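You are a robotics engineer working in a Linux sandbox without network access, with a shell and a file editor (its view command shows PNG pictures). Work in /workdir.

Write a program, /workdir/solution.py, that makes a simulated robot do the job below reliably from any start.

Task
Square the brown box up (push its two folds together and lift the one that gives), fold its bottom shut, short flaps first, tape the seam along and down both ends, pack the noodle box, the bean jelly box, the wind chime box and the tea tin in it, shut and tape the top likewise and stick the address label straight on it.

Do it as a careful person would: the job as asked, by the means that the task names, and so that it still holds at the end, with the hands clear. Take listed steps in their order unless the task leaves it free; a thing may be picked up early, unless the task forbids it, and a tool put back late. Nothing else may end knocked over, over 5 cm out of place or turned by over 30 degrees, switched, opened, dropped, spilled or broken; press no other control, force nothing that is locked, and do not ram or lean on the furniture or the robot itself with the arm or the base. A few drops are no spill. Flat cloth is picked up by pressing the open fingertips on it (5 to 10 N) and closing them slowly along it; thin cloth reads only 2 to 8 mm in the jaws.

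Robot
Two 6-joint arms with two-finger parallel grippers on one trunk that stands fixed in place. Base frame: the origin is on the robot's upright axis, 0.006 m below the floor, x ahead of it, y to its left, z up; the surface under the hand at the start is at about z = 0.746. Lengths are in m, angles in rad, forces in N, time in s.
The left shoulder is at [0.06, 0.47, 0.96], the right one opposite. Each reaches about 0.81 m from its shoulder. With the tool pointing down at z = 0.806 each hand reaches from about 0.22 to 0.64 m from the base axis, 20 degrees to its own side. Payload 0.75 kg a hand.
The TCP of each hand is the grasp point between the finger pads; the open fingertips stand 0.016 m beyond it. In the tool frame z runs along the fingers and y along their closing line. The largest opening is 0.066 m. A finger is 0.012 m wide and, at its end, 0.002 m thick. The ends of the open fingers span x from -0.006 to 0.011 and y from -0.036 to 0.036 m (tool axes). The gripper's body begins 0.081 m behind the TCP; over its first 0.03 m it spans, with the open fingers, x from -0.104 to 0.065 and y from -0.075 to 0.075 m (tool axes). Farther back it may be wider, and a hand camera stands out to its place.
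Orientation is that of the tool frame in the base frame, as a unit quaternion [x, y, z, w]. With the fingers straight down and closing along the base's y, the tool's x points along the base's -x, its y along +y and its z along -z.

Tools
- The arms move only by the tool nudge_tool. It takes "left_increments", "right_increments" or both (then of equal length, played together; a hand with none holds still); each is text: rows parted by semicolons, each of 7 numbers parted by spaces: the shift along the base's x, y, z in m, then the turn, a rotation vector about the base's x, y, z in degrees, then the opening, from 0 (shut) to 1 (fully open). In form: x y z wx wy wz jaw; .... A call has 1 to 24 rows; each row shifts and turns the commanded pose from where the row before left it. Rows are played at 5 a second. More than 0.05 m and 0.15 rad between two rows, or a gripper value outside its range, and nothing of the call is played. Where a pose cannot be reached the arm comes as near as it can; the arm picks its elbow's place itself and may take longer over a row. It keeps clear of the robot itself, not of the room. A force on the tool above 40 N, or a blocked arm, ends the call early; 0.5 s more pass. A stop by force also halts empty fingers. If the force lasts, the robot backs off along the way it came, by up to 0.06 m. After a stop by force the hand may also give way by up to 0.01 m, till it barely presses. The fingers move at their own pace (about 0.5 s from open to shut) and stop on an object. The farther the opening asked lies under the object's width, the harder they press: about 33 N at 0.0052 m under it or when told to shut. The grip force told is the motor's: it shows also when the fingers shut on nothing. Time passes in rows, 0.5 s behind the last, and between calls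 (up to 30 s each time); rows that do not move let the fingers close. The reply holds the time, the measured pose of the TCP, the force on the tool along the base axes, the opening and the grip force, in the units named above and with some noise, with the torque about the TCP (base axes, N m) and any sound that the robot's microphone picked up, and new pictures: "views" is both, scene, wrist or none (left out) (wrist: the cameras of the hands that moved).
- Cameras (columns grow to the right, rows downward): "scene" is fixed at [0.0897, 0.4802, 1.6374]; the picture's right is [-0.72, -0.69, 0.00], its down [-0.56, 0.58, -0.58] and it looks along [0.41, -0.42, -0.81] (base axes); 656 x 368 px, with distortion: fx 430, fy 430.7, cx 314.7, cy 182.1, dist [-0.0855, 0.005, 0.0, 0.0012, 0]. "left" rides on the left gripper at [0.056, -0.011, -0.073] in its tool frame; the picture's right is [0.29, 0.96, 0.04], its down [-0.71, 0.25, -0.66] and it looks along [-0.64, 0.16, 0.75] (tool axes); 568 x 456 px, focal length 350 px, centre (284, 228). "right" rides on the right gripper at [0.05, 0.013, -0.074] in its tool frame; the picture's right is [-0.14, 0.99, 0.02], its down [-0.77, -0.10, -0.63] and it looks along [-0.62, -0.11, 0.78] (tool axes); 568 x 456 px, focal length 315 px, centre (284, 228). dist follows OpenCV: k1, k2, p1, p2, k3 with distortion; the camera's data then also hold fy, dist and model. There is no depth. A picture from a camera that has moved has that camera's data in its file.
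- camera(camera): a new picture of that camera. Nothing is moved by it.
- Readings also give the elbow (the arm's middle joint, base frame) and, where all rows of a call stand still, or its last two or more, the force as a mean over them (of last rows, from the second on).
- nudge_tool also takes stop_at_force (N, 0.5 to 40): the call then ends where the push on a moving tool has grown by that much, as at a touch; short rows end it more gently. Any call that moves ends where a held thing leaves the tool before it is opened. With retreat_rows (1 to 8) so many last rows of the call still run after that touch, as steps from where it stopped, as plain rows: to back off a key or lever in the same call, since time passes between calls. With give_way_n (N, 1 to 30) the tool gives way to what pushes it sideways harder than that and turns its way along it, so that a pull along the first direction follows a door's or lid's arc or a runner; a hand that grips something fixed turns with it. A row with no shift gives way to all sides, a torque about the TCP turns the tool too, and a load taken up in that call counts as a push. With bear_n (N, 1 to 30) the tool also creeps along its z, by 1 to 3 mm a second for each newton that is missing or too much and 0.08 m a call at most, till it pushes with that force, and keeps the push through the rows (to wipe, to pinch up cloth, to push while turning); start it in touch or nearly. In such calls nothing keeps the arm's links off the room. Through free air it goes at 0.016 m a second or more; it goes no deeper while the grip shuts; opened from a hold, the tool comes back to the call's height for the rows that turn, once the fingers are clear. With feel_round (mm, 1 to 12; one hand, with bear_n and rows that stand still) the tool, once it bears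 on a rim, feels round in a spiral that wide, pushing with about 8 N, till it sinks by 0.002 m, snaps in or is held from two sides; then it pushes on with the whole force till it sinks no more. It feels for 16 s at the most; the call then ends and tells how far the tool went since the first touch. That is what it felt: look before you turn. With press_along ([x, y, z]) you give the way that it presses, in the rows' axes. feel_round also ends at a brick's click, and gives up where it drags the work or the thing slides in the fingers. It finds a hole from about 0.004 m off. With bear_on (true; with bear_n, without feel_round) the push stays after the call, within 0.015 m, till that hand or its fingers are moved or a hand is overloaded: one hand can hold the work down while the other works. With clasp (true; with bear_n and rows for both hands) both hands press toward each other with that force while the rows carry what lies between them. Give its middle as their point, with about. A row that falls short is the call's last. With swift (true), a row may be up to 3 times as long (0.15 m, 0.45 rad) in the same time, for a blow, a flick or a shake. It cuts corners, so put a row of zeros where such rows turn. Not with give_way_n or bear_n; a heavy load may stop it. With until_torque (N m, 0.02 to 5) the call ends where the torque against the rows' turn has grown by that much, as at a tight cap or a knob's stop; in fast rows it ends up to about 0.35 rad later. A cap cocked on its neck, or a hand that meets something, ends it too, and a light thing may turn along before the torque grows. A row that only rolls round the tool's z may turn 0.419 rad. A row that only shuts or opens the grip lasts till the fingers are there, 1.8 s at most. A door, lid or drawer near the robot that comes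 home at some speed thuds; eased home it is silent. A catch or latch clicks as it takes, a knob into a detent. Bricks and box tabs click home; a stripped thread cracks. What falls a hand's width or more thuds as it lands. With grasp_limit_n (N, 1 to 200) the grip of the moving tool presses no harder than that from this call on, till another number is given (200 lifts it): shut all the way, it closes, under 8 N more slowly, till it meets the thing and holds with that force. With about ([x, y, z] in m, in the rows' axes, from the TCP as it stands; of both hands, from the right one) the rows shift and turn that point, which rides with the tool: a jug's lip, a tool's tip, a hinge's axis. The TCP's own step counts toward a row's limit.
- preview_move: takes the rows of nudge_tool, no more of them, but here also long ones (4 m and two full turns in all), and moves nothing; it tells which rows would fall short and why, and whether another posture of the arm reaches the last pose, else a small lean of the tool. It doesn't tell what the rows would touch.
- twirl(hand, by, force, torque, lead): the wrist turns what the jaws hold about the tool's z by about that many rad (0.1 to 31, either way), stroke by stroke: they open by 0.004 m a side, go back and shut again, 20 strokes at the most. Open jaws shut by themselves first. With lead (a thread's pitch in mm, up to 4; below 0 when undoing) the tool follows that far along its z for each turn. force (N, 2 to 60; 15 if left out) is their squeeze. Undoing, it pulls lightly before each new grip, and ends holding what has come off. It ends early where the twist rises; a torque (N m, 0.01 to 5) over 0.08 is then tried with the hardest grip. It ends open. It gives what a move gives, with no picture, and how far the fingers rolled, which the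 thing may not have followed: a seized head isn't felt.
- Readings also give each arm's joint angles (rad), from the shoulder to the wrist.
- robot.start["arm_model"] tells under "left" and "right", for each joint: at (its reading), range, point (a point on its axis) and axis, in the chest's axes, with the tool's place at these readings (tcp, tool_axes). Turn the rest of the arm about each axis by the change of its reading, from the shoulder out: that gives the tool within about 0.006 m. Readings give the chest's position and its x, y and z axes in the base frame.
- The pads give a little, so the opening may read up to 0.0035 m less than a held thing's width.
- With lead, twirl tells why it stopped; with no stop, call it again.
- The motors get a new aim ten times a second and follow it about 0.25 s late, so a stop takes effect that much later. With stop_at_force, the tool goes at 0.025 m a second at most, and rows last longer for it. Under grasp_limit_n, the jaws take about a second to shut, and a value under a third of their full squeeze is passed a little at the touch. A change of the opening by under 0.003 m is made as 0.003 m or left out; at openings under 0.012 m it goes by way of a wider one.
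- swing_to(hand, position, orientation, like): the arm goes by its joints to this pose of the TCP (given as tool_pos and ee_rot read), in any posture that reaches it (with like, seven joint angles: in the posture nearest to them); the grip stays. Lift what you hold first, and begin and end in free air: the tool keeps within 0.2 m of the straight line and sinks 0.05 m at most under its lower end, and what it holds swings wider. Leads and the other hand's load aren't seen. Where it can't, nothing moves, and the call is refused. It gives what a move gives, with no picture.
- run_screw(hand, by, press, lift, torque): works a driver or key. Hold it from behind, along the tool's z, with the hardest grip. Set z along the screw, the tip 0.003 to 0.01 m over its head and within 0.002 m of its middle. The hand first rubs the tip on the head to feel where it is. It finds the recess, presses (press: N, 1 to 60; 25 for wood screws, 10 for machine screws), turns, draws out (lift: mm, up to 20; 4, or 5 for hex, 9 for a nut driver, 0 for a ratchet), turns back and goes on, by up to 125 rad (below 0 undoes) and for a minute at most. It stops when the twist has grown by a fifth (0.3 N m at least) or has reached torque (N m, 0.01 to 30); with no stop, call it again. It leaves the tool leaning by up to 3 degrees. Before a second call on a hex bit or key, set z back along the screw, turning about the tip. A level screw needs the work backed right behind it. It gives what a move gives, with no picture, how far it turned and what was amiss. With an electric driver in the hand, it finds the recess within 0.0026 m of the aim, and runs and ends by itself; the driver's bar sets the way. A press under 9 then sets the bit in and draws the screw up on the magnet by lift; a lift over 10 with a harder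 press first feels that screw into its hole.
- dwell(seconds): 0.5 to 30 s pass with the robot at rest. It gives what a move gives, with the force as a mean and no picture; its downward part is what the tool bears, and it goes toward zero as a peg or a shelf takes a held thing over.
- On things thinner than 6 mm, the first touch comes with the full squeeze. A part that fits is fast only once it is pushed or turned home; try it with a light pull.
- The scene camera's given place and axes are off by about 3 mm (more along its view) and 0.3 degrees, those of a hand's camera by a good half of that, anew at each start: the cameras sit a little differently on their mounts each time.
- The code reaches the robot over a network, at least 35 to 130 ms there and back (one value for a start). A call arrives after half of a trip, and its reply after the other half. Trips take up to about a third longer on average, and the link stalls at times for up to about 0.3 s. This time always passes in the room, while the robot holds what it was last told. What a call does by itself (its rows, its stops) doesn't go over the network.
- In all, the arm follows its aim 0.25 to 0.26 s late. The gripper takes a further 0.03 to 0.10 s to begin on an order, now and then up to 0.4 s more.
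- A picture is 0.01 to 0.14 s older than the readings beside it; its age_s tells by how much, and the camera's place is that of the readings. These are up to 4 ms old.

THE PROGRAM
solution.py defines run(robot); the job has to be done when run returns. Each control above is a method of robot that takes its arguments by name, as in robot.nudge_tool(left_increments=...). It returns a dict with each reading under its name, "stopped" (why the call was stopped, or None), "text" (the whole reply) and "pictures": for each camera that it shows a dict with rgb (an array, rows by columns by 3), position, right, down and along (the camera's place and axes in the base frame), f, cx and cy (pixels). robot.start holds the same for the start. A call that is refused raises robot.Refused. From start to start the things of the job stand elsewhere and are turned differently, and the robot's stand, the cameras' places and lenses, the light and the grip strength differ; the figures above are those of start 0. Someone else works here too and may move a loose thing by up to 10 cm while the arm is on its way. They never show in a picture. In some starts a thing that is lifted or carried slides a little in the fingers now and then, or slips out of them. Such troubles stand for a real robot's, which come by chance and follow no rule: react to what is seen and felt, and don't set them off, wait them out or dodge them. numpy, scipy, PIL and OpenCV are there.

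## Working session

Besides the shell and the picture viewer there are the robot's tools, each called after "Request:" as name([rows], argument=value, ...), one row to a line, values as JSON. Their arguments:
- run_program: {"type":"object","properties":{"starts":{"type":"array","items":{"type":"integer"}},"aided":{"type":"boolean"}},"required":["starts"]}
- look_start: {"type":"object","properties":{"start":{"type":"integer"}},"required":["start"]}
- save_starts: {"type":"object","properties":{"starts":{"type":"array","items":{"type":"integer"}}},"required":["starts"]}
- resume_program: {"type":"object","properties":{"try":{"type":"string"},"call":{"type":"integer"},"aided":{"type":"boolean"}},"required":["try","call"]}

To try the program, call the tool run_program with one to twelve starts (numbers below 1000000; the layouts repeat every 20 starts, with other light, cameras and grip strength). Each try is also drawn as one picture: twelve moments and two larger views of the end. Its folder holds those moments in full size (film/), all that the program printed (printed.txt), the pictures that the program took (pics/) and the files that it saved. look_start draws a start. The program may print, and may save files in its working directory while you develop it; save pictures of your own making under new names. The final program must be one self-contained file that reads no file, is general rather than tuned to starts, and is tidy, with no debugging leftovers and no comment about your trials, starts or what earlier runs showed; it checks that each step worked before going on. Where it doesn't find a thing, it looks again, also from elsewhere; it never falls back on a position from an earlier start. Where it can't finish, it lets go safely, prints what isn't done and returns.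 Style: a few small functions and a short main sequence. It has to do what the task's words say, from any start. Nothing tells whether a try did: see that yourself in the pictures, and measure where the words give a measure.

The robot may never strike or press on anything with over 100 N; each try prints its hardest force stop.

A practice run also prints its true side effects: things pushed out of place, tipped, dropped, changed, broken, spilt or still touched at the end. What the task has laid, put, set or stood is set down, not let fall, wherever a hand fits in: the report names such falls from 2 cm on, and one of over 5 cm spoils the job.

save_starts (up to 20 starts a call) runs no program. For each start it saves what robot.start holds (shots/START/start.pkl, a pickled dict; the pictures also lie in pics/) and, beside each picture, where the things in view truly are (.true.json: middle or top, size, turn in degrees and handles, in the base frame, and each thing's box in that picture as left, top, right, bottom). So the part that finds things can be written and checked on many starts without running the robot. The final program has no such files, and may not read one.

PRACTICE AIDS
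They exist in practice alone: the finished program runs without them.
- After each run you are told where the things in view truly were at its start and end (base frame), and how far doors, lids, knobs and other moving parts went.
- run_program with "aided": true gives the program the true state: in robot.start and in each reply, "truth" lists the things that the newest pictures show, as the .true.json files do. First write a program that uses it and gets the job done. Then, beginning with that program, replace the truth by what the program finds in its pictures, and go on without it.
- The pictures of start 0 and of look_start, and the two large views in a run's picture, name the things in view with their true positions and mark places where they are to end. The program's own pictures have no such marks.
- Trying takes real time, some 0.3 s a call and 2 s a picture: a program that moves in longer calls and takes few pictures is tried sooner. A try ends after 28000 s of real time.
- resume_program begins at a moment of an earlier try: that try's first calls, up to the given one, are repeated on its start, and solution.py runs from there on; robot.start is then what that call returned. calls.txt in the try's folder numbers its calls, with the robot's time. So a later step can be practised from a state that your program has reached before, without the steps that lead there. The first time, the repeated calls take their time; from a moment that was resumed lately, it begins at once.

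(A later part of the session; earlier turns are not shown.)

```bash
cd /workdir && cat src/e_bench.py src/j_main.py src/i_label.py
```

```text
# ---------------------------------------------------------------- looking

CEILING = 0.085  # nothing loose stands higher on the table; the hands travel above it
DEPTH = 0.47  # of the part of the table that is worked on
SWING = 0.165  # the radius that the box needs to be turned round
SPOTS = {"left": [(0.3, 0.17), (0.43, 0.0), (0.35, 0.3), (0.58, 0.3), (0.42, 0.48), (0.25, 0.44)],
         "right": [(0.3, -0.17), (0.43, -0.06), (0.33, -0.33), (0.52, -0.42), (0.25, -0.44)]}


def slight(change):
    return pose(change[:3], rot(change[3:]))


class Bench(Motion):
    """The robot with what it knows of the table and of the things on it."""

    def __init__(self, robot):
        super().__init__(robot)
        self.table = shift(0.3, 0, 0.746)  # a pose on its front edge, with x inward
        self.clutter = np.zeros((1, 3))  # places where the table was not seen to be bare
        self.box, self.things = None, {}
        self.doubted = BASE  # where a thing last did not look right from close by
        self.gun_place = None  # where the tape gun was taken from, till it is put back
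        self.gun_home = BASE  # its own place, in the frame of where it lies
        self.scene_camera = Block(camera_pose(robot.start["pictures"]["scene"]), vec(0.12, 0.06, 0.06))
        self.scene_error, self.greys = BASE, {}

    def room(self):
        """The robot's platform, the scene camera, what leans at the back of the table and the walls at its ends."""
        back = self.table @ shift(DEPTH + 0.02, 0, 0) @ turn(Y, 25)
        return [span(BASE, (-0.4, -0.6, 0), (0.178, 0.6, 0.83)), self.scene_camera, span(back, (0, -1, 0), (1, 1, 0.3)),
                span(self.table, (-1, 0.61, 0), (1, 1, 1)), span(self.table, (-1, -1, 0), (1, -0.68, 1))]

    def top(self, height=0.0):
        return span(self.table, (0, -1, -0.3), (1, 1, height))

    def loose(self, but=None):
        return [block for kind, thing in self.things.items() if kind is not but for block in thing.blocks()]

    def carton(self):
        return self.box.blocks() if self.box else []

    @cached_property
    def work_spot(self):
        """The place nearest to the robot where the box can be turned round on the table."""
        def drawback(spot):
            return norm(spot - wanted) - 4 * clearance(vec(*spot, self.table[2, 3])[None], self.things[LABEL].blocks(), SWING)

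        wanted = vec(max(np.interp(self.table[0, 3], (0.285, 0.365), (0.42, 0.47)), self.table[0, 3] + 0.105), -0.025)
        return min((wanted + (x, y) for x in np.arange(0, 0.04, 0.01) for y in np.arange(-0.06, 0.06, 0.01)), key=drawback)

    def clutter_near(self, thing, gap):
        """How many of the places that were not seen bare lie so near to a thing."""
        return np.sum(np.min([block.gaps(self.clutter + 0.03 * Z) for block in thing.blocks()], axis=0) < gap)

    def headroom(self, T):
        """How far a hand at T has to rise to be above all that is around it, with what it holds."""
        near = [block for block in self.carton() if block.gaps(T[None, :3, 3]) < 0.15]
        return max(max(block.corners[:, 2].max() for block in near + [self.top(CEILING)]) + 0.07 - T[2, 3], 0.04)

    def reach(self, arm, plan):
        """Bring the hand to the first pose of a plan."""
        if plan.cost > 3:
            raise Trouble(f"the {arm.name} hand has no room or no reach")
        arm.opening = arm.opening if arm.cargo else plan.opening
        self.travel(arm, plan.q, self.room() + self.carton() + [self.top(CEILING)])

    def snap(self, arm=None):
        """A picture by a hand's camera or by the scene camera."""
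        name = arm.name if arm else "scene"
        self.wait(0.5)
        view = View(self.robot.camera(camera=name)["pictures"][name], self.arms, arm)
        view.correct(self.scene_error)
        self.greys[name] = (self.greys.get(name, [np.ones((1, 3))]) + [view.table_grey(self.table[2, 3])])[:10]
        view.white = np.median(np.vstack(self.greys[name]), axis=0)
        return view

    def look(self, arm, target, side=0, elevation=55, distance=0.33, roll=0):
        """A picture of a point, taken about so far round from the arm's own direction and so steeply."""
        def way_of(opening, aside, steeper, farther):
            bearing = np.degrees(np.arctan2(*(target - arm.shoulder)[1::-1])) + (side + aside) * arm.sign
            gaze = (turn(Z, bearing) @ turn(Y, elevation + steeper))[:3, 0]
            eye = pointing(target - (distance + farther) * gaze, gaze, np.cross(Z, gaze)) @ turn(Z, roll * arm.sign)
            return [eye @ inv(pointing(arm.camera[:3, 3], (0.005, 0, 0.03) - arm.camera[:3, 3], Y))]

        other = self.other(arm)
        blocks = self.room() + self.carton() + [self.top(CEILING + 0.02)] + other.blocks(other.q)
        self.reach(arm, arm.choose(way_of, blocks, opening=[OPEN], aside=(0, 15, -15, 30, -30), steeper=(0, -8, 8, -16, 20, 32),
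                                   farther=(0, 0.04, 0.08)))
        return self.snap(arm)

    def scan(self, side=0):
        """Pictures of the whole table."""
        views = []
        for arm in self.free_arms():
            views += [self.look(arm, vec(*spot, self.table[2, 3]), side, 62, 0.43) for spot in SPOTS[arm.name]]
            self.park(arm)
        return views + [self.snap()]

    def park(self, arm):
        self.reach(arm, Plan(0, PARKED, None, OPEN, None))

    def calibrate(self, views):
        """Find the flat box, and learn from pictures of it how far off the joints' readings and the cameras are."""
        flat = span(shift(0, 0, self.table[2, 3]), (-0.195, -0.13, 0), (0.195, 0.13, 0.01))
        x, y, yaw = search(views, [(flat, BROWN)], [view.hidden() for view in views], range(-180, 0, 4))[0]
        close = []
        for arm in self.arms:
            for side, elevation, roll in ((45, 55, -30), (0, 45, -90), (0, 52, 0), (-45, 55, 30), (0, 45, 90)):
                close.append(self.look(arm, vec(x, y, flat.T[2, 3]), side, elevation, 0.36, roll))
                if side:
                    close.append(self.snap())
            self.park(arm)

        def blocks_of(values):
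            self.scene_error = slight(values[4:10])
            for arm, errors in zip(self.arms, values[10:].reshape(2, 12)):
                arm.offset, arm.mount_error = errors[:6], slight(errors[6:])
            for view in close:
                view.correct(self.scene_error)
            return lying_carton(*values[:4], 2).blocks()

        per_arm = [0.025, 0.004, 0.004, 0.05, 0.03, 0.04, 0.0015, 0.0015, 0.0025, 0.003, 0.003, 0.003]
        doubt = vec(0.02, 0.02, 0.012, 5, 0.003, 0.003, 0.005, 0.005, 0.005, 0.005, *per_arm * 2)
        result = fit(close, blocks_of, vec(x, y, self.table[2, 3], yaw, *[0] * 30), doubt, BROWN,
                     [view.hidden() for view in close], (70, 40, 20, 8, 4, 2))
        blocks_of(result.values)
        for view in views:
            view.correct(self.scene_error)
        self.box, self.table = lying_carton(*result.values[:4], 2), shift(self.table[0, 3], 0, result.values[2])
        return result

    def find_edge(self, views):
        """Find the table's front edge, before which the floor shows dark."""
        seen = from_above(views, dark, [view.hidden() for view in views], self.table[2, 3])
        darkness = np.nansum(seen - 0.5, 0) / (np.isfinite(seen).sum(0) + 0.5) * (np.abs(MAP[..., 1]) < 0.42)
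        yaws, depths = np.arange(-15, 16), np.arange(0, 0.5, MAP_CELL)
        before = np.cumsum([np.histogram(MAP @ turn(Z, yaw)[:3, 0], depths, weights=darkness)[0] for yaw in yaws], axis=1)
        i, j = np.unravel_index(before.argmax(), before.shape)
        self.table = turn(Z, yaws[i]) @ shift(depths[j + 1], 0, self.table[2, 3])

    def locate(self, kind, views, near=None, ruled_out=()):
        """The likeliest place of a thing in the views, and the share of its outline that agrees with it."""
        allowed = np.all(np.abs(apply(inv(self.table), MAP)[..., :2] - (DEPTH / 2, 0)) < (DEPTH / 2, 0.6), axis=2)
        if near:
            allowed &= np.linalg.norm(MAP[..., :2] - near.T[:2, 3], axis=2) < 0.15
        for thing in ruled_out:
            allowed &= np.linalg.norm(MAP[..., :2] - thing.T[:2, 3], axis=2) > 0.08
        marks = [(block.moved(shift(0, 0, self.table[2, 3])), colour) for block, colour in kind.marks]
        places = search(views, marks, [view.hidden() for view in views], kind.yaws, allowed)
        return max((self.refine(Thing(kind, level(x, y, self.table[2, 3], yaw), kind.size), views) for x, y, yaw in places),
                   key=lambda found: found[1])

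    def refine(self, thing, views, size_doubt=0.05, reaches=(16, 10, 5, 3, 2), tilt_doubt=0):
        """The same for a thing that is about as given."""
        kind = thing.kind
        doubt = vec(0.015, 0.015, tilt_doubt, tilt_doubt, 15 * (len(kind.yaws) > 1), *kind.size * size_doubt)
        result = fit(views, lambda change: thing.changed(change).body(), 0 * doubt, doubt, kind.colour,
                     [view.hidden() for view in views], reaches, kind.merged)
        return thing.changed(result.values), result.share

    def locate_leaning(self, near, views):
        """The same for a thing that has fallen over or onto something."""
        def thing_of(change):
            return flat.changed(vec(*change, *0 * near.size))

        kind, flat = near.kind, near._replace(T=level(*near.T[:2, 3], self.table[2, 3], yaw_of(near.T)))
        rough = rough_fit(views, lambda change: thing_of(change).body(), vec(0.1, 0.1, kind.leans, kind.leans, 45),
                          filled(kind.colour), [view.hidden() for view in views])
        return self.refine(thing_of(rough), views, 0.001, (30, 16, 8, 4, 2), 15)

    def examine(self, likely):
        """Look closely at where a thing is likely to be, from ever more sides, and tell whether it is seen near there."""
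        kind, views = likely.kind, []
        for sides in ((-25, 25), (50, 0), (-50, 10), ()):
            views += [self.look(self.nearest_arm(likely.T), likely.T[:3, 3] + 0.03 * Z, side, 58, 0.3) for side in sides]
            found, share = self.locate(kind, views[-2:], likely) if sides else self.locate_leaning(likely, views)
            if share > kind.enough:
                self.things[kind] = found
                return True
        return False

    def find(self, kind):
        """Look for a thing: first where it was, then wherever else a scan shows it."""
        tried = []
        for side in (0, 20, -20):
            likely = self.locate(kind, self.scan(side), ruled_out=tried)[0] if tried else self.things[kind]
            if self.examine(likely):
                return self.things[kind]
            tried.append(likely)
        raise Trouble(f"the {kind.name} is not to be found")

    def free_arms(self):
        return [arm for arm in self.arms if not (arm.busy or arm.cargo)]

    def nearest_arm(self, T):
        return min(self.free_arms(), key=lambda arm: norm(T[:3, 3] - arm.shoulder))

    def find_box(self, corner=0.1, flaps=0.1):
        """Look at the box, which is about as expected, from both sides. The arguments tell how unsure its angles are."""
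        def box_of(values):
            T = shift(*values[:2], 0) @ pose(old.T[:3, 3]) @ turn(Z, values[2]) @ pose(0, old.T[:3, :3])
            return Carton(T, old.corner + values[3], old.upper + values[4:8], old.lower + values[8:]).resting(self.table[2, 3])

        def blocks_of(values):
            return box_of(values).blocks()

        old, views, guess = self.box, [], np.zeros(12)
        doubt, colour = vec(0.02, 0.02, 8, corner, *[flaps] * 4, *np.where(old.lower < 45, 3, 0.1)), either(BROWN, ORANGE)
        for side, elevation, enough in ((0, 45, 0.7), (25, 35, 0.66), (-25, 55, 0.62)):
            views += [self.look(arm, box_of(guess).T[:3, 3], side, elevation, 0.38) for arm in self.free_arms()] + [self.snap()]
            hidden = [view.hidden(self.loose()) for view in views]
            fit_from = partial(fit, views, blocks_of, doubt=doubt, colour=colour, hidden=hidden, reaches=(40, 24, 12, 6, 3, 2))
            results = [fit_from(guess)]
            if side:
                results.append(fit_from(rough_fit(views, blocks_of, doubt * (8, 8, 5, 4, 8, 8, 8, 8, 1, 1, 1, 1), colour, hidden)))
            if best_fit(results).share < 0.85:
                results.append(fit_from(best_fit(results).values))
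            if best_fit(results).share > enough:
                self.box = box_of(best_fit(results).values)
                return self.box
        raise Trouble("the box is not as it should be")

    def survey(self):
        """Find the table and everything on it."""
        for arm in self.arms:
            self.swing(arm, PARKED)
        for side in (0, 20, -20):
            views = self.scan(side)
            if self.calibrate(views).share > 0.7:
                break
        else:
            raise Trouble("the flat box is not to be found")
        self.find_edge(views)
        for kind in (*GOODS, GUN, LABEL):
            self.things[kind], share = self.locate(kind, views)
            if share < kind.enough:
                self.find(kind)
        self.find_clutter(views)

    def look_round(self):
        """See whether any of the things outside the box has been moved."""
        views = self.scan()
        for kind in [kind for kind, thing in self.things.items() if not self.box.holds(thing)]:
            found, share = self.locate(kind, views)
            if share > kind.enough:
                self.things[kind] = found

    def find_clutter(self, views):
        """Note where the table is not seen to be bare: evenly grey, all the way from its front edge or from the box."""
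        def bare(view):
            shade = cv2.GaussianBlur(np.log(view.lightness + 0.05), (0, 0), 1.2)
            even = (cv2.morphologyEx(shade, cv2.MORPH_GRADIENT, np.ones((5, 5))) < 0.05) & (view.tint[1] < 0.14)
            patches = cv2.connectedComponents(cv2.erode(np.uint8(even), np.ones((5, 5))))[1]
            start = view.cover([block.corners for block in surely_table]) > 0
            return np.where(start.any(), np.isin(patches, patches[start]) & (patches > 0), np.nan)

        known, cells = self.loose() + self.carton(), MAP + self.table[2, 3] * Z
        surely_table = [span(self.table, (0.02, y, 0), (0.04, y + 0.1, 0)) for y in np.arange(-0.5, 0.4, 0.1)]
        surely_table += [Block(self.things[kind].T, (kind.size + 0.06) * (1, 1, 0)) for kind in GOODS]
        surely_table.append(Block(self.box.T, vec(0.3, 0, 0.35)))
        seen = from_above(views, bare, [view.hidden(known) for view in views], self.table[2, 3])
        gaps = np.min([block.gaps(np.vstack(cells)) for block in known], axis=0).reshape(seen[0].shape)
        covered = np.uint8((np.nansum(seen - 0.3, 0) <= 0) & (gaps > 0.025))
        self.clutter = cells[cv2.morphologyEx(covered, cv2.MORPH_OPEN, np.ones((13, 13))) > 0][::3]


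# ---------------------------------------------------------------- the job

def seal_bottom(bench):
    fold_long_flaps(bench)
    tape_seam(bench)


def seal_top(bench):
    shut_top(bench)
    tape_seam(bench)


def put_back(bench, arm):
    """Return what a hand holds aloft to where it was taken."""
    if not arm.held or arm.width < 0.01 or (arm.at @ arm.held.T)[2, 3] < bench.table[2, 3] + 0.012:
        return
    bench.go(arm, raised(arm.aim, 0.04), speed=0.05)
    if arm.held.kind is GUN:
        put_gun(bench)
    else:
        T = bench.things[arm.held.kind].T @ inv(arm.held.T)
        put(bench, arm, [over(arm, T, ABOVE), raised(T, 0.04), T], OPEN)


def withdraw(bench):
    """Take the hands clear of the work. Flaps that were held down spring back."""
    was_held = bench.left.busy
    for arm in bench.arms[::-1]:
        put_back(bench, arm)
        let_go(bench, arm)
    if was_held:
        bench.box.upper[LONG] = np.minimum(bench.box.upper[LONG], 90 * KEPT)
    for arm in bench.arms:
        with suppress(Trouble):
            bench.park(arm)


def find_box_anew(bench, likely):
    for box in likely:
        with suppress(Trouble):
            bench.box = box
            return bench.find_box(corner=12, flaps=8)
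    raise Trouble("the box is not to be found")


def persist(bench, step):
    """Take a step. Where it does not work, let go, look at the box again and begin the step anew."""
    before = bench.box
    for last in (False, False, True):
        try:
            return step(bench)
        except Trouble:
            withdraw(bench)
            if last:
                raise
            if before:
                find_box_anew(bench, [bench.box, before])
                bench.look_round()


JOB = {
    "finding the things": [Bench.survey],
    "squaring the box up": [lay_out_goods, square_up],
    "folding and taping the bottom": [stand_up, fold_short_flaps, turn_aslant, seal_bottom],
    "turning the box over": [turn_across, lay_on_side, set_upright, turn_aslant, spread_flaps],
    **{"packing the " + kind.name: [partial(again, attempt=partial(pack, kind=kind))] for kind in GOODS},
    "shutting and taping the top": [seal_top],
    "sticking the label on": [stick_label],
    "putting the tape gun back": [partial(again, attempt=return_gun)],
}


def run(robot):
    bench, to_do = Bench(robot), list(JOB)
    try:
        while to_do:
            for step in JOB[to_do[0]]:
                persist(bench, step)
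            to_do.pop(0)
        withdraw(bench)
    except Trouble as trouble:
        print(f"Stopped, because {trouble}. Not done: {', '.join(to_do) or 'nothing'}.")
# ---------------------------------------------------------------- the label

LABEL_PLACE = level(0, -0.039, TOP, -90)  # on the near flap, along the seam, as the leaflet shows


def on_label(sheet, y, z, pitch, spin):
    """The left hand at the near end of a label, with one finger over it and one under it."""
    return tip_at(sheet, (0, y, z), (0, cos(pitch), -sin(pitch)), spin * Z)


def way_to_label(bench):
    def way_of(opening, pitch, spin):
        sheet = bench.things[LABEL].T @ SHEET.T
        return [on_label(sheet, y, z, pitch, spin) for y, z in ((-0.08, 0.075), (-0.075, 0.01), (-0.043, -0.002), (-0.06, 0.02), (-0.1, 0.11))]

    return bench.left.choose(way_of, bench.room() + bench.carton() + bench.loose(LABEL), opening=[0.033], pitch=(25, 32, 40), spin=(1, -1))


def take_label(bench):
    bench.find(LABEL)
    arm, plan = bench.left, way_to_label(bench)
    bench.reach(arm, plan)
    bench.go(arm, plan.way[1])
    bench.settle(arm)
    bench.go(arm, plan.way[2], speed=0.04)
    bench.grip([arm], 0)
    bench.go(arm, *plan.way[3:], speed=0.05)
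    return plan.choice["spin"]


def label_error(bench, place, slope):
    """How the label lies against its place, with its far end on the box and its near end raised by about that slope."""
    def sheet(values):
        far_end = shift(SHEET.size * Y / 2)
        return [SHEET._replace(T=place @ level(*values[:2], 0.01 * sin(slope), values[2]) @ far_end @ turn(X, -values[3]) @ inv(far_end))]

    for side in (15, -15):
        view = bench.look(bench.right, place[:3, 3], side, 60, 0.3)
        result = fit([view], sheet, vec(0, 0, 0, slope), vec(0.012, 0.012, 10, 0.1 + slope / 10), LABEL.colour, [view.hidden()],
                     (40, 20, 10, 5, 3))
        if result.share > 0.35:
            return level(*result.values[:2], 0, result.values[2])
    raise Missed("the label is not seen over the box")


def offer_label(bench, place):
    """Bring the label's far end down on its place. The result gives the hand's pose at a point along the label."""
    def hand(y, z):
        return on_label(aim, y, z, 30, spin)

    arm, spin, aim = bench.left, take_label(bench), place
    stages = (-0.05, 0.13), (-0.021, 0.07), (-0.023, 0.055), (-0.03, 0.04), (-0.035, 0.025)
    bench.reach(arm, arm.choose(lambda opening: [hand(*stage) for stage in stages], [], opening=[0]))
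    for _ in range(3):
        bench.go(arm, *(hand(*stage) for stage in stages[1:]), speed=0.04)
        error = label_error(bench, place, 18)
        if max(np.abs(vec(*error[:2, 3], yaw_of(error))) / (0.005, 0.012, 2)) < 1:
            return hand
        bench.go(arm, hand(*stages[1]), speed=0.04)
        aim = aim @ inv(error)
    raise Trouble("the label does not come straight")


def stick_label(bench):
    """Hold the label's far end down, draw the fingers off its near end, and press it on all over."""
    def dab(x, y):
        T = tip_at(place, (x, y, 0), (-sin(30), 0, -cos(30)), -Y)
        return [raised(T, 0.012), T, right.pressing(T, -7 * Z)]

    left, right = bench.arms
    if way_to_label(bench).cost > 1:
        slide_box(bench, bench.box.at(shift(0, -0.09, 0) @ bench.box.T))
    place = bench.box.T @ LABEL_PLACE
    hand = again(bench, offer_label, place)
    above, *down = dab(0, 0.04)
    bench.reach(right, right.choose(lambda opening: [raised(above, 0.05), *down], [], opening=[0]))
    bench.go(right, *down, speed=0.04)
    bench.grip([left], 0.013)
    bench.go(left, hand(-0.047, 0.027), hand(-0.072, 0.03), hand(-0.14, 0.09), speed=0.04)
    for y, x in itertools.product(np.linspace(0.044, -0.044, 5), (-0.02, 0.02)):
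        bench.go(right, raised(right.at, 0.01), *dab(x, y), speed=0.05)
    bench.go(right, raised(right.at, 0.05))
    if abs(yaw_of(label_error(bench, bench.find_box().T @ LABEL_PLACE, 0))) > 5:
        raise Trouble("the label is not straight")
```

```bash
cd /workdir && cat src/f_hands.py src/h_tape.py
```

```text
# ---------------------------------------------------------------- taking and putting things

ABOVE = CEILING + 0.03


def raised(T, height):
    return shift(0, 0, height) @ T


def hold_on(thing, spin, along=0):
    """The level frame at the place where the fingertips take a thing."""
    return thing.T @ shift(thing.kind.hold(thing.size) + along * X) @ turn(Z, spin)


def grasp(hold, pitch, roll=0):
    return tip_at(hold @ turn(X, roll), (0, 0, 0), (sin(pitch), 0, -cos(pitch)), Y)


def over(arm, T, height):
    """The pose so high over T; near the end of its reach the hand leans back there."""
    tip = pose((T @ TIP)[:3, 3])
    lean = np.interp(norm(apply(raised(T, height), -HAND * Z) - arm.shoulder), (0.51, 0.58), (0, 16))
    return raised(tip @ turn(unit(np.cross(tip[:3, 3] - arm.shoulder, Z)), lean) @ inv(tip) @ T, height)


def feel_table(bench, arm):
    """Lower the fingertips in small steps till they are held up, and tell how high they are then."""
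    def lowest(T):
        return arm.hand_points(T, arm.opening)[:, 2].min()

    for height in bench.table[2, 3] + np.arange(0.002, -0.014, -0.002):
        bench.go(arm, raised(arm.aim, height - lowest(arm.aim)), speed=0.03)
        if lowest(arm.at) - height > (0.001 if arm.force > 17 else 0.005):
            break
    return lowest(arm.at)


def from_close_by(bench, arm, thing):
    """The thing as the hand over it sees it. A poor view stops the hand, unless a second search has found the thing unmoved."""
    seen, share = bench.refine(thing, [bench.snap(arm)], 0.001, (30, 16, 8, 4, 3))
    off = max(apart(seen.T, thing.T) / (0.012, 0.12))
    if off < 1 and share > 0.2 + 0.2 * off:
        return seen
    if apart(thing.T, bench.doubted)[0] < 0.006:
        return thing
    bench.doubted = thing.T
    raise Missed(f"the {thing.kind.name} has moved")


def take(bench, arm, kind, plan):
    """Check that a thing is still there, and shut the fingers on it."""
    if not bench.other(arm).busy:
        bench.park(bench.other(arm))
    bench.reach(arm, plan)
    thing, (spin, pitch, roll, along) = bench.things[kind], (plan.choice.get(name, 0) for name in ("spin", "pitch", "roll", "along"))
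    bench.go(arm, raised(grasp(hold_on(thing, spin, along), pitch, roll), 0.045))
    bench.settle(arm)
    seen = from_close_by(bench, arm, thing)
    T = grasp(hold_on(seen, spin, along), pitch, roll)
    bench.go(arm, raised(T, 0.032), speed=0.05)
    bench.settle(arm)
    bench.go(arm, T, speed=0.04)
    bench.grip([arm], 0, kind.force)
    squarely = spin if kind is TIN else round(spin / 90) * 90
    arm.carry(seen.moved(inv(grasp(hold_on(seen, squarely, along), pitch))))
    if abs(arm.width - np.ptp(arm.cargo[-1].corners[:, 1])) > max(0.006, abs(roll) / 1800):
        raise Missed(f"the fingers did not shut well on the {kind.name}")
    bench.things[kind] = seen
    if kind is GUN and not bench.gun_place:
        bench.gun_place = seen


def release(bench, arm, T, opening):
    """Let go of what the hand holds, which has come to rest with the tool at T."""
    bench.grip([arm], opening)
    bench.things[arm.held.kind] = arm.held.moved(T).lying()
    arm.carry()


def let_go(bench, arm):
    """Open the hand and draw it back and up."""
    arm.carry()
    bench.grip([arm], min(arm.width + 0.012, OPEN))
    arm.busy, back = False, raised(arm.aim @ shift(0, 0, -0.04), 0.01)
    with suppress(Trouble):
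        bench.go(arm, back, speed=0.06)
        bench.go(arm, over(arm, back, bench.headroom(back)))


def again(bench, attempt, *arguments):
    """Make an attempt at handling a thing, and make it anew where the thing was missed."""
    for last in (False, False, False, True):
        try:
            return attempt(bench, *arguments)
        except Missed:
            if last:
                raise
            let_go(bench, min(bench.arms, key=lambda arm: (arm.busy, not arm.cargo, arm.at[2, 3])))


def way_to_move(bench, thing, moves):
    """The arm and the best plan for moving a thing. Each move is a function from its hold to where that may go."""
    def way_of(opening, spin, pitch, roll, along, move):
        usual, hold = hold_on(thing, spin), hold_on(thing, spin, along)
        here, there = grasp(hold, pitch, roll), grasp(move(usual) @ inv(usual) @ hold, pitch)
        return [over(arm, here, ABOVE), here, over(arm, there, bench.headroom(there)), raised(there, 0.04), there]

    def plan_for(holds, rolls):
        return arm.choose(way_of, bench.room() + beside, bench.carton() + bench.loose() + [bench.top()], [2] * (kind is not GUN),
                          opening=kind.openings(thing.size), spin=kind.spins, pitch=kind.pitches, roll=rolls, along=holds, move=moves)

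    kind, arm = thing.kind, bench.nearest_arm(thing.T)
    beside = [block for block in bench.loose(kind) if not bench.box.holds(block)]
    plan = plan_for([0], (0, 12, -12))
    for too_hard, rolls in ((1.3, (0, 12, -12)), (2, (22, -22)), (2, (32, -32))):
        if plan.cost > too_hard:
            plan = min(plan, plan_for(kind.other_holds, rolls), key=lambda plan: plan.cost)
    return arm, plan


def put(bench, arm, way, opening):
    """Bring what the hand holds down by a way of three poses, and leave it there."""
    if arm.held.kind is not GUN:
        bench.reach(arm, Plan(0, arm.effort(way)[1], way, opening, None))
        bench.go(arm, way[1], speed=0.07)
        bench.settle(arm)
    bench.go(arm, raised(way[2], -0.003), speed=0.03)
    release(bench, arm, way[2], min(opening, arm.width + 0.012))
    bench.go(arm, way[1], way[0], speed=0.07)


def transfer(bench, kind, arm, plan):
    """Lift a thing over to another place; the heavy gun is slid there."""
    take(bench, arm, kind, plan)
    if kind is not GUN:
        bench.go(arm, raised(arm.aim, 0.035), plan.way[0], speed=0.05)
    put(bench, arm, plan.way[2:], plan.opening)


def obstacles(bench, kind):
    """What a thing that is set down on the table has to keep away from."""
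    rims = [span(bench.table, (-1, -1, -1), corner) for corner in ((-0.015, 1, 1), (1, -0.61, 1))]
    return bench.loose(kind) + bench.carton() + bench.room() + rims


def opened_box(bench):
    """The box as it will stand to be packed."""
    return Carton(level(*bench.work_spot, bench.table[2, 3] + TOP, ASLANT), 90, (-36, -50) * 2, (90,) * 4)


def on_spot(bench, thing):
    """How far a thing reaches into the room that the box needs on its work spot."""
    return SWING - clearance(vec(*bench.work_spot, thing.T[2, 3])[None], thing.blocks(), SWING)


def lifting(bench, gun, spin=180):
    """The way down to the gun's handle and up again. Held flat, the gun would sag in the fingers, so its nose trails on the table."""
    def tilted(tilt, aside):
        move = nose @ turn(leftward, tilt) @ inv(nose)
        T = raised(move @ here, gun.T[2, 3] - gun.moved(move).foot())
        drawn = aside * leftward - max(norm(apply(T, -HAND * Z) - shoulder) - 0.45, 0) * np.cross(leftward, Z)
        return shift(drawn * ramp(tilt, 0, 30)) @ T

    def in_the_way(aside):
        return bench.clutter_near(gun.moved(tilted(48, aside) @ inv(here)), 0.03)

    shoulder, nose, here = bench.right.shoulder, pose((gun.T @ ROLLER.T)[:3, 3]), grasp(hold_on(gun, spin), 0)
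    leftward = unit(np.cross(Z, here[:3, 3] - shoulder))
    aside = min((0, 0.02, 0.04, 0.06), key=in_the_way)
    way = [tilted(tilt, aside) for tilt in (0, 12, 24, 36, 48)]
    return [raised(way[0], ABOVE)] + way + [raised(way[-1], 0.05)]


def gun_lane(bench):
    """The points that the gun passes through as it is lifted, also if it then sags."""
    gun = bench.things[GUN]
    way = lifting(bench, gun)[1:]
    sagged = way[-1] @ TIP @ turn(Y, -20) @ inv(TIP)
    return np.vstack([apply(T @ inv(way[0]), skins(gun.blocks())) for T in densely(way) + [sagged]])


def too_far(bench, gun):
    """How far the gun lies beyond where the right hand can lift it."""
    return max(norm(hold_on(gun, 0)[:2, 3] - bench.right.shoulder[:2]) - 0.51, 0)


def note_gun_moved(bench):
    """See how far the gun has come from where it was taken. Far from where it was put, someone else has moved it."""
    put_at = bench.things[GUN]
    bench.examine(put_at)
    after = bench.things[GUN] if apart(bench.things[GUN].T, put_at.T)[0] < 0.04 else put_at
    bench.gun_home, bench.gun_place = inv(after.T) @ bench.gun_place.T @ bench.gun_home, None


def slide_gun(bench, places):
    gun = bench.things[GUN]
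    transfer(bench, GUN, *way_to_move(bench, gun, [(T @ inv(gun.T)).dot for T in places]))
    note_gun_moved(bench)


def best_places(places, drawback):
    """The places with the least drawback, each bettered by small shifts and turns; the best one comes first."""
    def bettered(T):
        for step in (0.016, 0.016, 0.008, 0.008, 0.004):
            T = min((T @ level(step * x, step * y, 0, 600 * step * yaw) for x, y, yaw in (0 * Z, X, -X, Y, -Y, Z, -Z)), key=drawback)
        return T

    places = sorted(map(bettered, sorted(places, key=drawback)[:20]), key=drawback)
    return [T for T in places if drawback(T) < drawback(places[0]) + 0.03]


def clear_gun(bench, points=np.zeros((1, 3))):
    """Slide the gun into reach, and just out of the way of a hand that is to pass through the points."""
    def drawback(T):
        moved = gun._replace(T=T)
        room = min(clearance(points, moved.blocks()) + 0.01, clearance(apply(T, own), others), 0.022)
        return apart(T, gun.T) @ (1, 0.1) + 3 * too_far(bench, moved) - 20 * room + 0.002 * bench.clutter_near(moved, 0.01)

    gun, others, own = bench.find(GUN), obstacles(bench, GUN), skins(GUN.bulk(GUN.size))
    steps = np.linspace(-0.12, 0.12, 7)
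    places = [gun.T @ level(x, y, 0, yaw) for x, y, yaw in itertools.product(steps, steps, (0, -20, 20))]
    slide_gun(bench, best_places(places, drawback)[:3])


def return_gun(bench):
    for _ in range(2):
        if max(apart(bench.gun_home, BASE) / (0.025, 0.25)) > 1:
            slide_gun(bench, [bench.find(GUN).T @ bench.gun_home])


def set_aside(bench, kind, points=np.zeros((1, 3))):
    """Move a thing to where it is easy to get at, and out of the way of a hand that is to pass through the points."""
    def drawback(T):
        own, fingers = thing._replace(T=T).blocks()[0], Block(T @ shift(0, 0, 0.03), vec(thing.size[0], 0.1, 0.06))
        column = own._replace(size=own.size + Z)
        room = min(clearance(own.skin, others, 0.014), clearance(bench.clutter, [column], 0.01) + 0.004)
        return (0.1 * abs(norm(T[:2, 3] - shoulder) - 0.4) + 2 * on_spot(bench, thing._replace(T=T)) - 20 * room
                - clearance(apply(T, [0.14 * Z]), opened, 0.1) - clearance(fingers.skin, others, 0.05)
                - 3 * clearance(lane, [own], 0.014) - clearance(lane[::5], [column], 0.014) - 3 * clearance(points, [own], 0.025))

    thing, opened, others = bench.find(kind), opened_box(bench).blocks(), obstacles(bench, kind)
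    arm = bench.nearest_arm(thing.T)
    shoulder, lane = arm.shoulder[:2], gun_lane(bench)[::2]
    places = [min((level(*shoulder, bench.table[2, 3], arm.sign * bearing) @ level(out, 0, 0, yaw)
                   for bearing in range(-20, 50, 4)), key=drawback)
              for out in np.arange(0.25, 0.53, 0.03) for yaw in (0, -30, 30, -60, 60, 90)]
    moves = [lambda hold, T=T: T @ shift(kind.hold(thing.size)) for T in best_places(places + [thing.T], drawback)]
    transfer(bench, kind, *way_to_move(bench, thing, moves))


def make_room(bench, points, kinds=(GUN, *GOODS)):
    """Move the things that lie where something is to pass through the points."""
    points = points[points[:, 2] < bench.table[2, 3] + CEILING]
    for kind in kinds:
        thing = bench.things[kind]
        if len(points) and not bench.box.holds(thing) and clearance(points, thing.blocks()) < 0.006:
            again(bench, clear_gun, points) if kind is GUN else again(bench, set_aside, kind, points)


Each = namedtuple("Each", "left right")  # a stage that differs between the hands


def prepare(bench, hands, stages, **ranges):
    """Bring the hands to the first of some stages; hands[arm](arm, *stage, **choice) is the pose of each at a stage.

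    For each hand the choice from the ranges is made that suits all stages best, and things that are in the way even
    so are first set aside. The result is a function that takes the hands on through stages, in step.
    """
    def way_of(arm, through, **choice):
        return [hands[arm](arm, *getattr(stage, arm.name, stage), **choice) for stage in through]

    def best(arm, blocks):
        return arm.choose(partial(way_of, arm, stages), bench.room() + blocks, [bench.top()], **ranges)

    def advance(further, speed=0.07):
        bench.move({arm: way_of(arm, further, **choices[arm]) for arm in hands}, speed)

    for arm in hands:
        if best(arm, bench.loose()).cost > 0.6:
            plan = best(arm, bench.things[LABEL].blocks())
            make_room(bench, np.vstack([arm.hand_points(T, plan.opening) for T in densely(plan.way)]))
    choices = {}
    for arm in hands:
        plan = best(arm, bench.loose())
        bench.reach(arm, plan)
        choices[arm] = plan.choice
    return advance


# ---------------------------------------------------------------- taping

DOWN_ENDS = 0.049  # how far the roller goes down each end
ON_ENDS = 4.5  # how hard it presses there; more would push the box away
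CANT = 0.035  # of the roller on the ends, which keeps the gun's side plate off the card


def way_to_lift(bench, gun):
    return bench.right.choose(lambda opening, spin: lifting(bench, gun, spin), bench.loose(GUN), opening=[0.04],
                              spin=(180, 175, 185, 170, 190))


def swing_up(q):
    """Postures from q to one in which the hand points level and the gun cannot sag. At first its nose rises straight up."""
    return [q, vec(q[0] + 0.9, -0.1, 1.6, -1.4, 1.6, q[5]), vec(0.3, -0.1, 1.6, -1.4, -0.6, q[5])]


def check_gun(bench, from_left=False):
    """See how the gun sits in the fingers, since it may have slid or sagged in them."""
    def held(values):
        return gun.moved(TIP @ slight(values) @ inv(grasp(hold_on(gun, 180), 0) @ TIP))

    def blocks_of(values):
        return [block.moved(arm.at @ held(values).T) for block in (ROLL, HANDLE, ROLLER)]

    arm, gun, views = bench.right, bench.things[GUN], [bench.snap(bench.right)]
    hidden = [views[0].cover([span(arm.at @ TIP, (-0.007, -0.02, -0.024), (0.015, 0.02, 0.021)).corners]) > 0]
    if from_left:
        views.append(bench.snap(bench.left))
        hidden.append(views[1].hidden(bench.carton(), cargo=False))
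    result = best_fit(fit(views, blocks_of, vec(0.003, 0, 0, 0, sag, 0), vec(0.008, 0.001, 0.002, 0.01, 0.1, 0.03), GUN.colour, hidden,
                          (40, 20, 10, 5, 3)) for sag in (0, -0.2, -0.45))
    if result.share < 0.3:
        raise Missed("the tape gun does not sit well in the fingers")
    arm.carry(held(result.values * (1, 0, 1, 0, 1, 0)))


def take_gun(bench):
    """Pick the gun up. Where it lies too far off, or awry after slipping from the fingers, it is first slid to a better place."""
    gun, place = bench.find(GUN), bench.gun_place
    if too_far(bench, gun) > 0.02:
        clear_gun(bench)
    if place and max(apart(gun.T, place.T) / (0.05, 0.15)) > 1:
        slide_gun(bench, [place.T])
    make_room(bench, gun_lane(bench), GOODS)
    arm, plan = bench.right, way_to_lift(bench, bench.things[GUN])
    take(bench, arm, GUN, plan)
    bench.go(arm, *plan.way[2:], speed=0.06)
    for posture in swing_up(arm.goal)[1:]:
        bench.travel(arm, posture, [])
    check_gun(bench)


def put_gun(bench):
    arm, plan = bench.right, way_to_lift(bench, bench.gun_place)
    postures = swing_up(arm.follow(plan.way, plan.q)[-1])
    bench.reach(arm, plan._replace(q=postures.pop(), cost=0))
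    for posture in postures[::-1]:
        bench.travel(arm, posture, [])
    with suppress(Blocked):
        bench.go(arm, *(raised(T, 0.008) for T in plan.way[:0:-1]), plan.way[1], speed=0.06)
    release(bench, arm, plan.way[1], plan.opening)
    bench.go(arm, plan.way[0])
    note_gun_moved(bench)


def hold_beside_seam(bench):
    """Move the left hand from astride the seam to the edge of the box, where the gun can pass it."""
    def way_of(opening, bearing, lean):
        T = tip_at(box.T @ level(-0.01, 0.066, TOP + 0.002, bearing), (0, 0, 0), (-sin(lean), 0, -cos(lean)), -Y)
        return [raised(T, 0.025), T]

    arm, box = bench.left, bench.box
    lane = span(box.T, (-0.4, -0.2, 0), (0.2, 0.045, 0.4))
    plan = arm.choose(way_of, [lane], opening=[0], bearing=(135, 125, 145, 115), lean=(42, 50, 58))
    bench.go(arm, raised(arm.at, 0.025), speed=0.06)
    arm.opening = plan.opening
    bench.travel(arm, plan.q, bench.carton())
    hold_down(bench, plan.way[1])


def twist_under(torque, squeeze):
    """How far the gun's handle turns between the fingers, which it pries apart."""
    twists = np.arange(20)
    return np.interp(torque, squeeze * (0.025 + 0.022 * sin(twists)) / cos(twists) ** 2, twists)


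def run_tape(bench):
    """Roll the tape up the far end, along the seam and down the near end, roll back over that end, and part it."""
    def on_box(x, z, side, lean, force, gap=0.0, twist=0.0):
        """The tool pose, the push and the roller's place in the tool frame. The side is 0 on the far end and 90 on top."""
        outward = vec(cos(side), 0, sin(side))
        middle = vec(x, 0, TOP + z) + (ROLLER.size[0] / 2 + gap) * outward
        roller = box.T @ pointing(middle, -Y - CANT * cos(side) * X, X) @ turn(Z, lean)
        T = roller @ inv(arm.held.T @ ROLLER.T) @ TIP @ turn(Z, twist) @ inv(TIP)
        return T, -force * box.T[:3, :3] @ outward, (inv(T) @ roller)[:3, 3]

    def roll(stages):
        """Go through the stages, and lead on where the tape's drag keeps the roller from the last one."""
        (T, push, point), (before, _, start) = on_box(*stages[-1]), on_box(*stages[-2])
        ahead, lead = unit(apply(T, point) - apply(before, start)), 0.0
        for _ in range(3):
            bench.go(arm, *(shift(lead * ahead) @ arm.pressing(*on_box(*stage)) for stage in stages), speed=0.03)
            lag = (apply(T, point) - apply(arm.at, point)) @ ahead
            if lag < (0.012 if push.any() and ahead[2] < -0.9 else 0.005):
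                return
            lead, stages = min(lead + lag, 0.02), stages[-1:]
        if lag > 0.02:
            raise Trouble("the tape gun is stuck")

    def up(lean):
        twist = max(twist_under(0.172 * ON_ENDS, arm.squeeze), 5)
        return [[(END, 0.05, 0, lean, 0, 0.03), (END, -DOWN_ENDS, 0, lean, 0, 0.02), (END, -DOWN_ENDS, 0, lean, 0, 0.008)],
                [(END, z, 0, lean, ON_ENDS, 0, twist) for z in [-DOWN_ENDS] * 3 + [-0.027, -0.005]],
                [(END, 0, 0, lean, 0), (END, 0.022, 0, lean, 0)]]

    def onto(inset):
        return [(END - inset + 0.007, 0, 90, 2, 0, 0.008), (END - inset, 0, 90, 2, 0, 0.005), (END - inset, 0, 90, 2, 9)]

    def lands(inset):
        """Whether the roller comes down on the top, and not beyond its edge."""
        roll(onto(inset)[:2])
        bench.go(arm, arm.pressing(*on_box(*onto(inset)[2])), speed=0.03)
        height = (inv(box.T) @ arm.at @ arm.held.T @ ROLLER.T)[2, 3] - TOP
        print("landed", height)
        if height < 0.003:
            roll(up(2)[-1])
        return height >= 0.003

    def along(lean):
        twist = -twist_under(0.28 + 0.178 * cos(lean - 11) * ON_ENDS, arm.squeeze)
        return [[(0.03, 0, 90, 3, 11), (-0.03, 0, 90, 12, 11), (-0.075, 0, 90, 24, 10), (0.006 - END, 0, 90, 36, 8)],
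                [(0.002 - END, 0, 90, 45, 1), (-END, 0, 135, lean, 0, 0.008), (-END, -0.021, 180, lean, 0, 0.012)],
                [(-END, -0.021, 180, lean, ON_ENDS)] * 2 + [(-END, z, 180, lean, ON_ENDS, 0, twist) for z in (-0.03, -DOWN_ENDS)],
                [(-END, z, 180, lean, ON_ENDS, 0, twist) for z in (-DOWN_ENDS, -0.015)],
                [(-END, -0.015, 180, lean, 0, 0.02), (-END, 0.08, 180, 30, 0, 0.05)]]

    def way_of(opening, far, near):
        return [arm.pressing(*on_box(*stage)) for stage in sum(up(far) + [onto(0.01)] + along(near), [])]

    arm, box = bench.right, bench.box
    plan = arm.choose(way_of, bench.room(), opening=[0], far=(-3, -10, -20), near=(78, 72, 67, 62, 58, 54))
    bench.reach(arm, plan)
    check_gun(bench, from_left=True)
    for stages in up(plan.choice["far"]):
        roll(stages)
    check_gun(bench, from_left=True)
    if not any(map(lands, (0.012, 0.02, 0.03))):
        raise Trouble("the tape gun does not get onto the box")
    roll([(0.085, 0, 90, 1, 10), (0.075, 0, 90, 0, 11)])
    hold_beside_seam(bench)
    for stages in along(plan.choice["near"]):
        roll(stages)


def is_taped(bench):
    """Whether tape is seen all along the seam and well down both ends."""
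    def share(views, points):
        grid = apply(box.T, [points + y * Y for y in (-0.045, -0.008, 0.008, 0.045)])
        colours = np.log([sample(np.where(view.hidden()[..., None], np.nan, cv2.blur(view.rgb, (3, 3))), view.project(grid)) + 9
                          for view in views])
        contrast = np.linalg.norm(colours[:, [1, 2]].mean(1) - colours[:, [0, 3]].mean(1), axis=2)
        print(np.fmax.reduce(contrast).round(2))
        return np.mean(np.fmax.reduce(contrast) > 0.08)

    box, shares, views = bench.find_box(), [], []
    for arm, side in zip(bench.arms, (-20, 85)):
        end = vec(arm.sign * END, 0, TOP)
        views.append(bench.look(arm, apply(box.T, end * 0.6), side, 40, 0.32))
        shares.append(share(views[-1:], np.linspace(end - 0.014 * Z, end - 0.04 * Z, 8)))
    return min(*shares, share(views, np.linspace((-0.105, 0, TOP), (0.105, 0, TOP), 22))) > 0.93


def tape_seam(bench):
    again(bench, take_gun)
    run_tape(bench)
    bench.go(bench.left, raised(bench.left.at, 0.04))
    bench.left.busy = False
    put_gun(bench)
    if not is_taped(bench):
        raise Trouble("the tape does not lie all along the seam")
```

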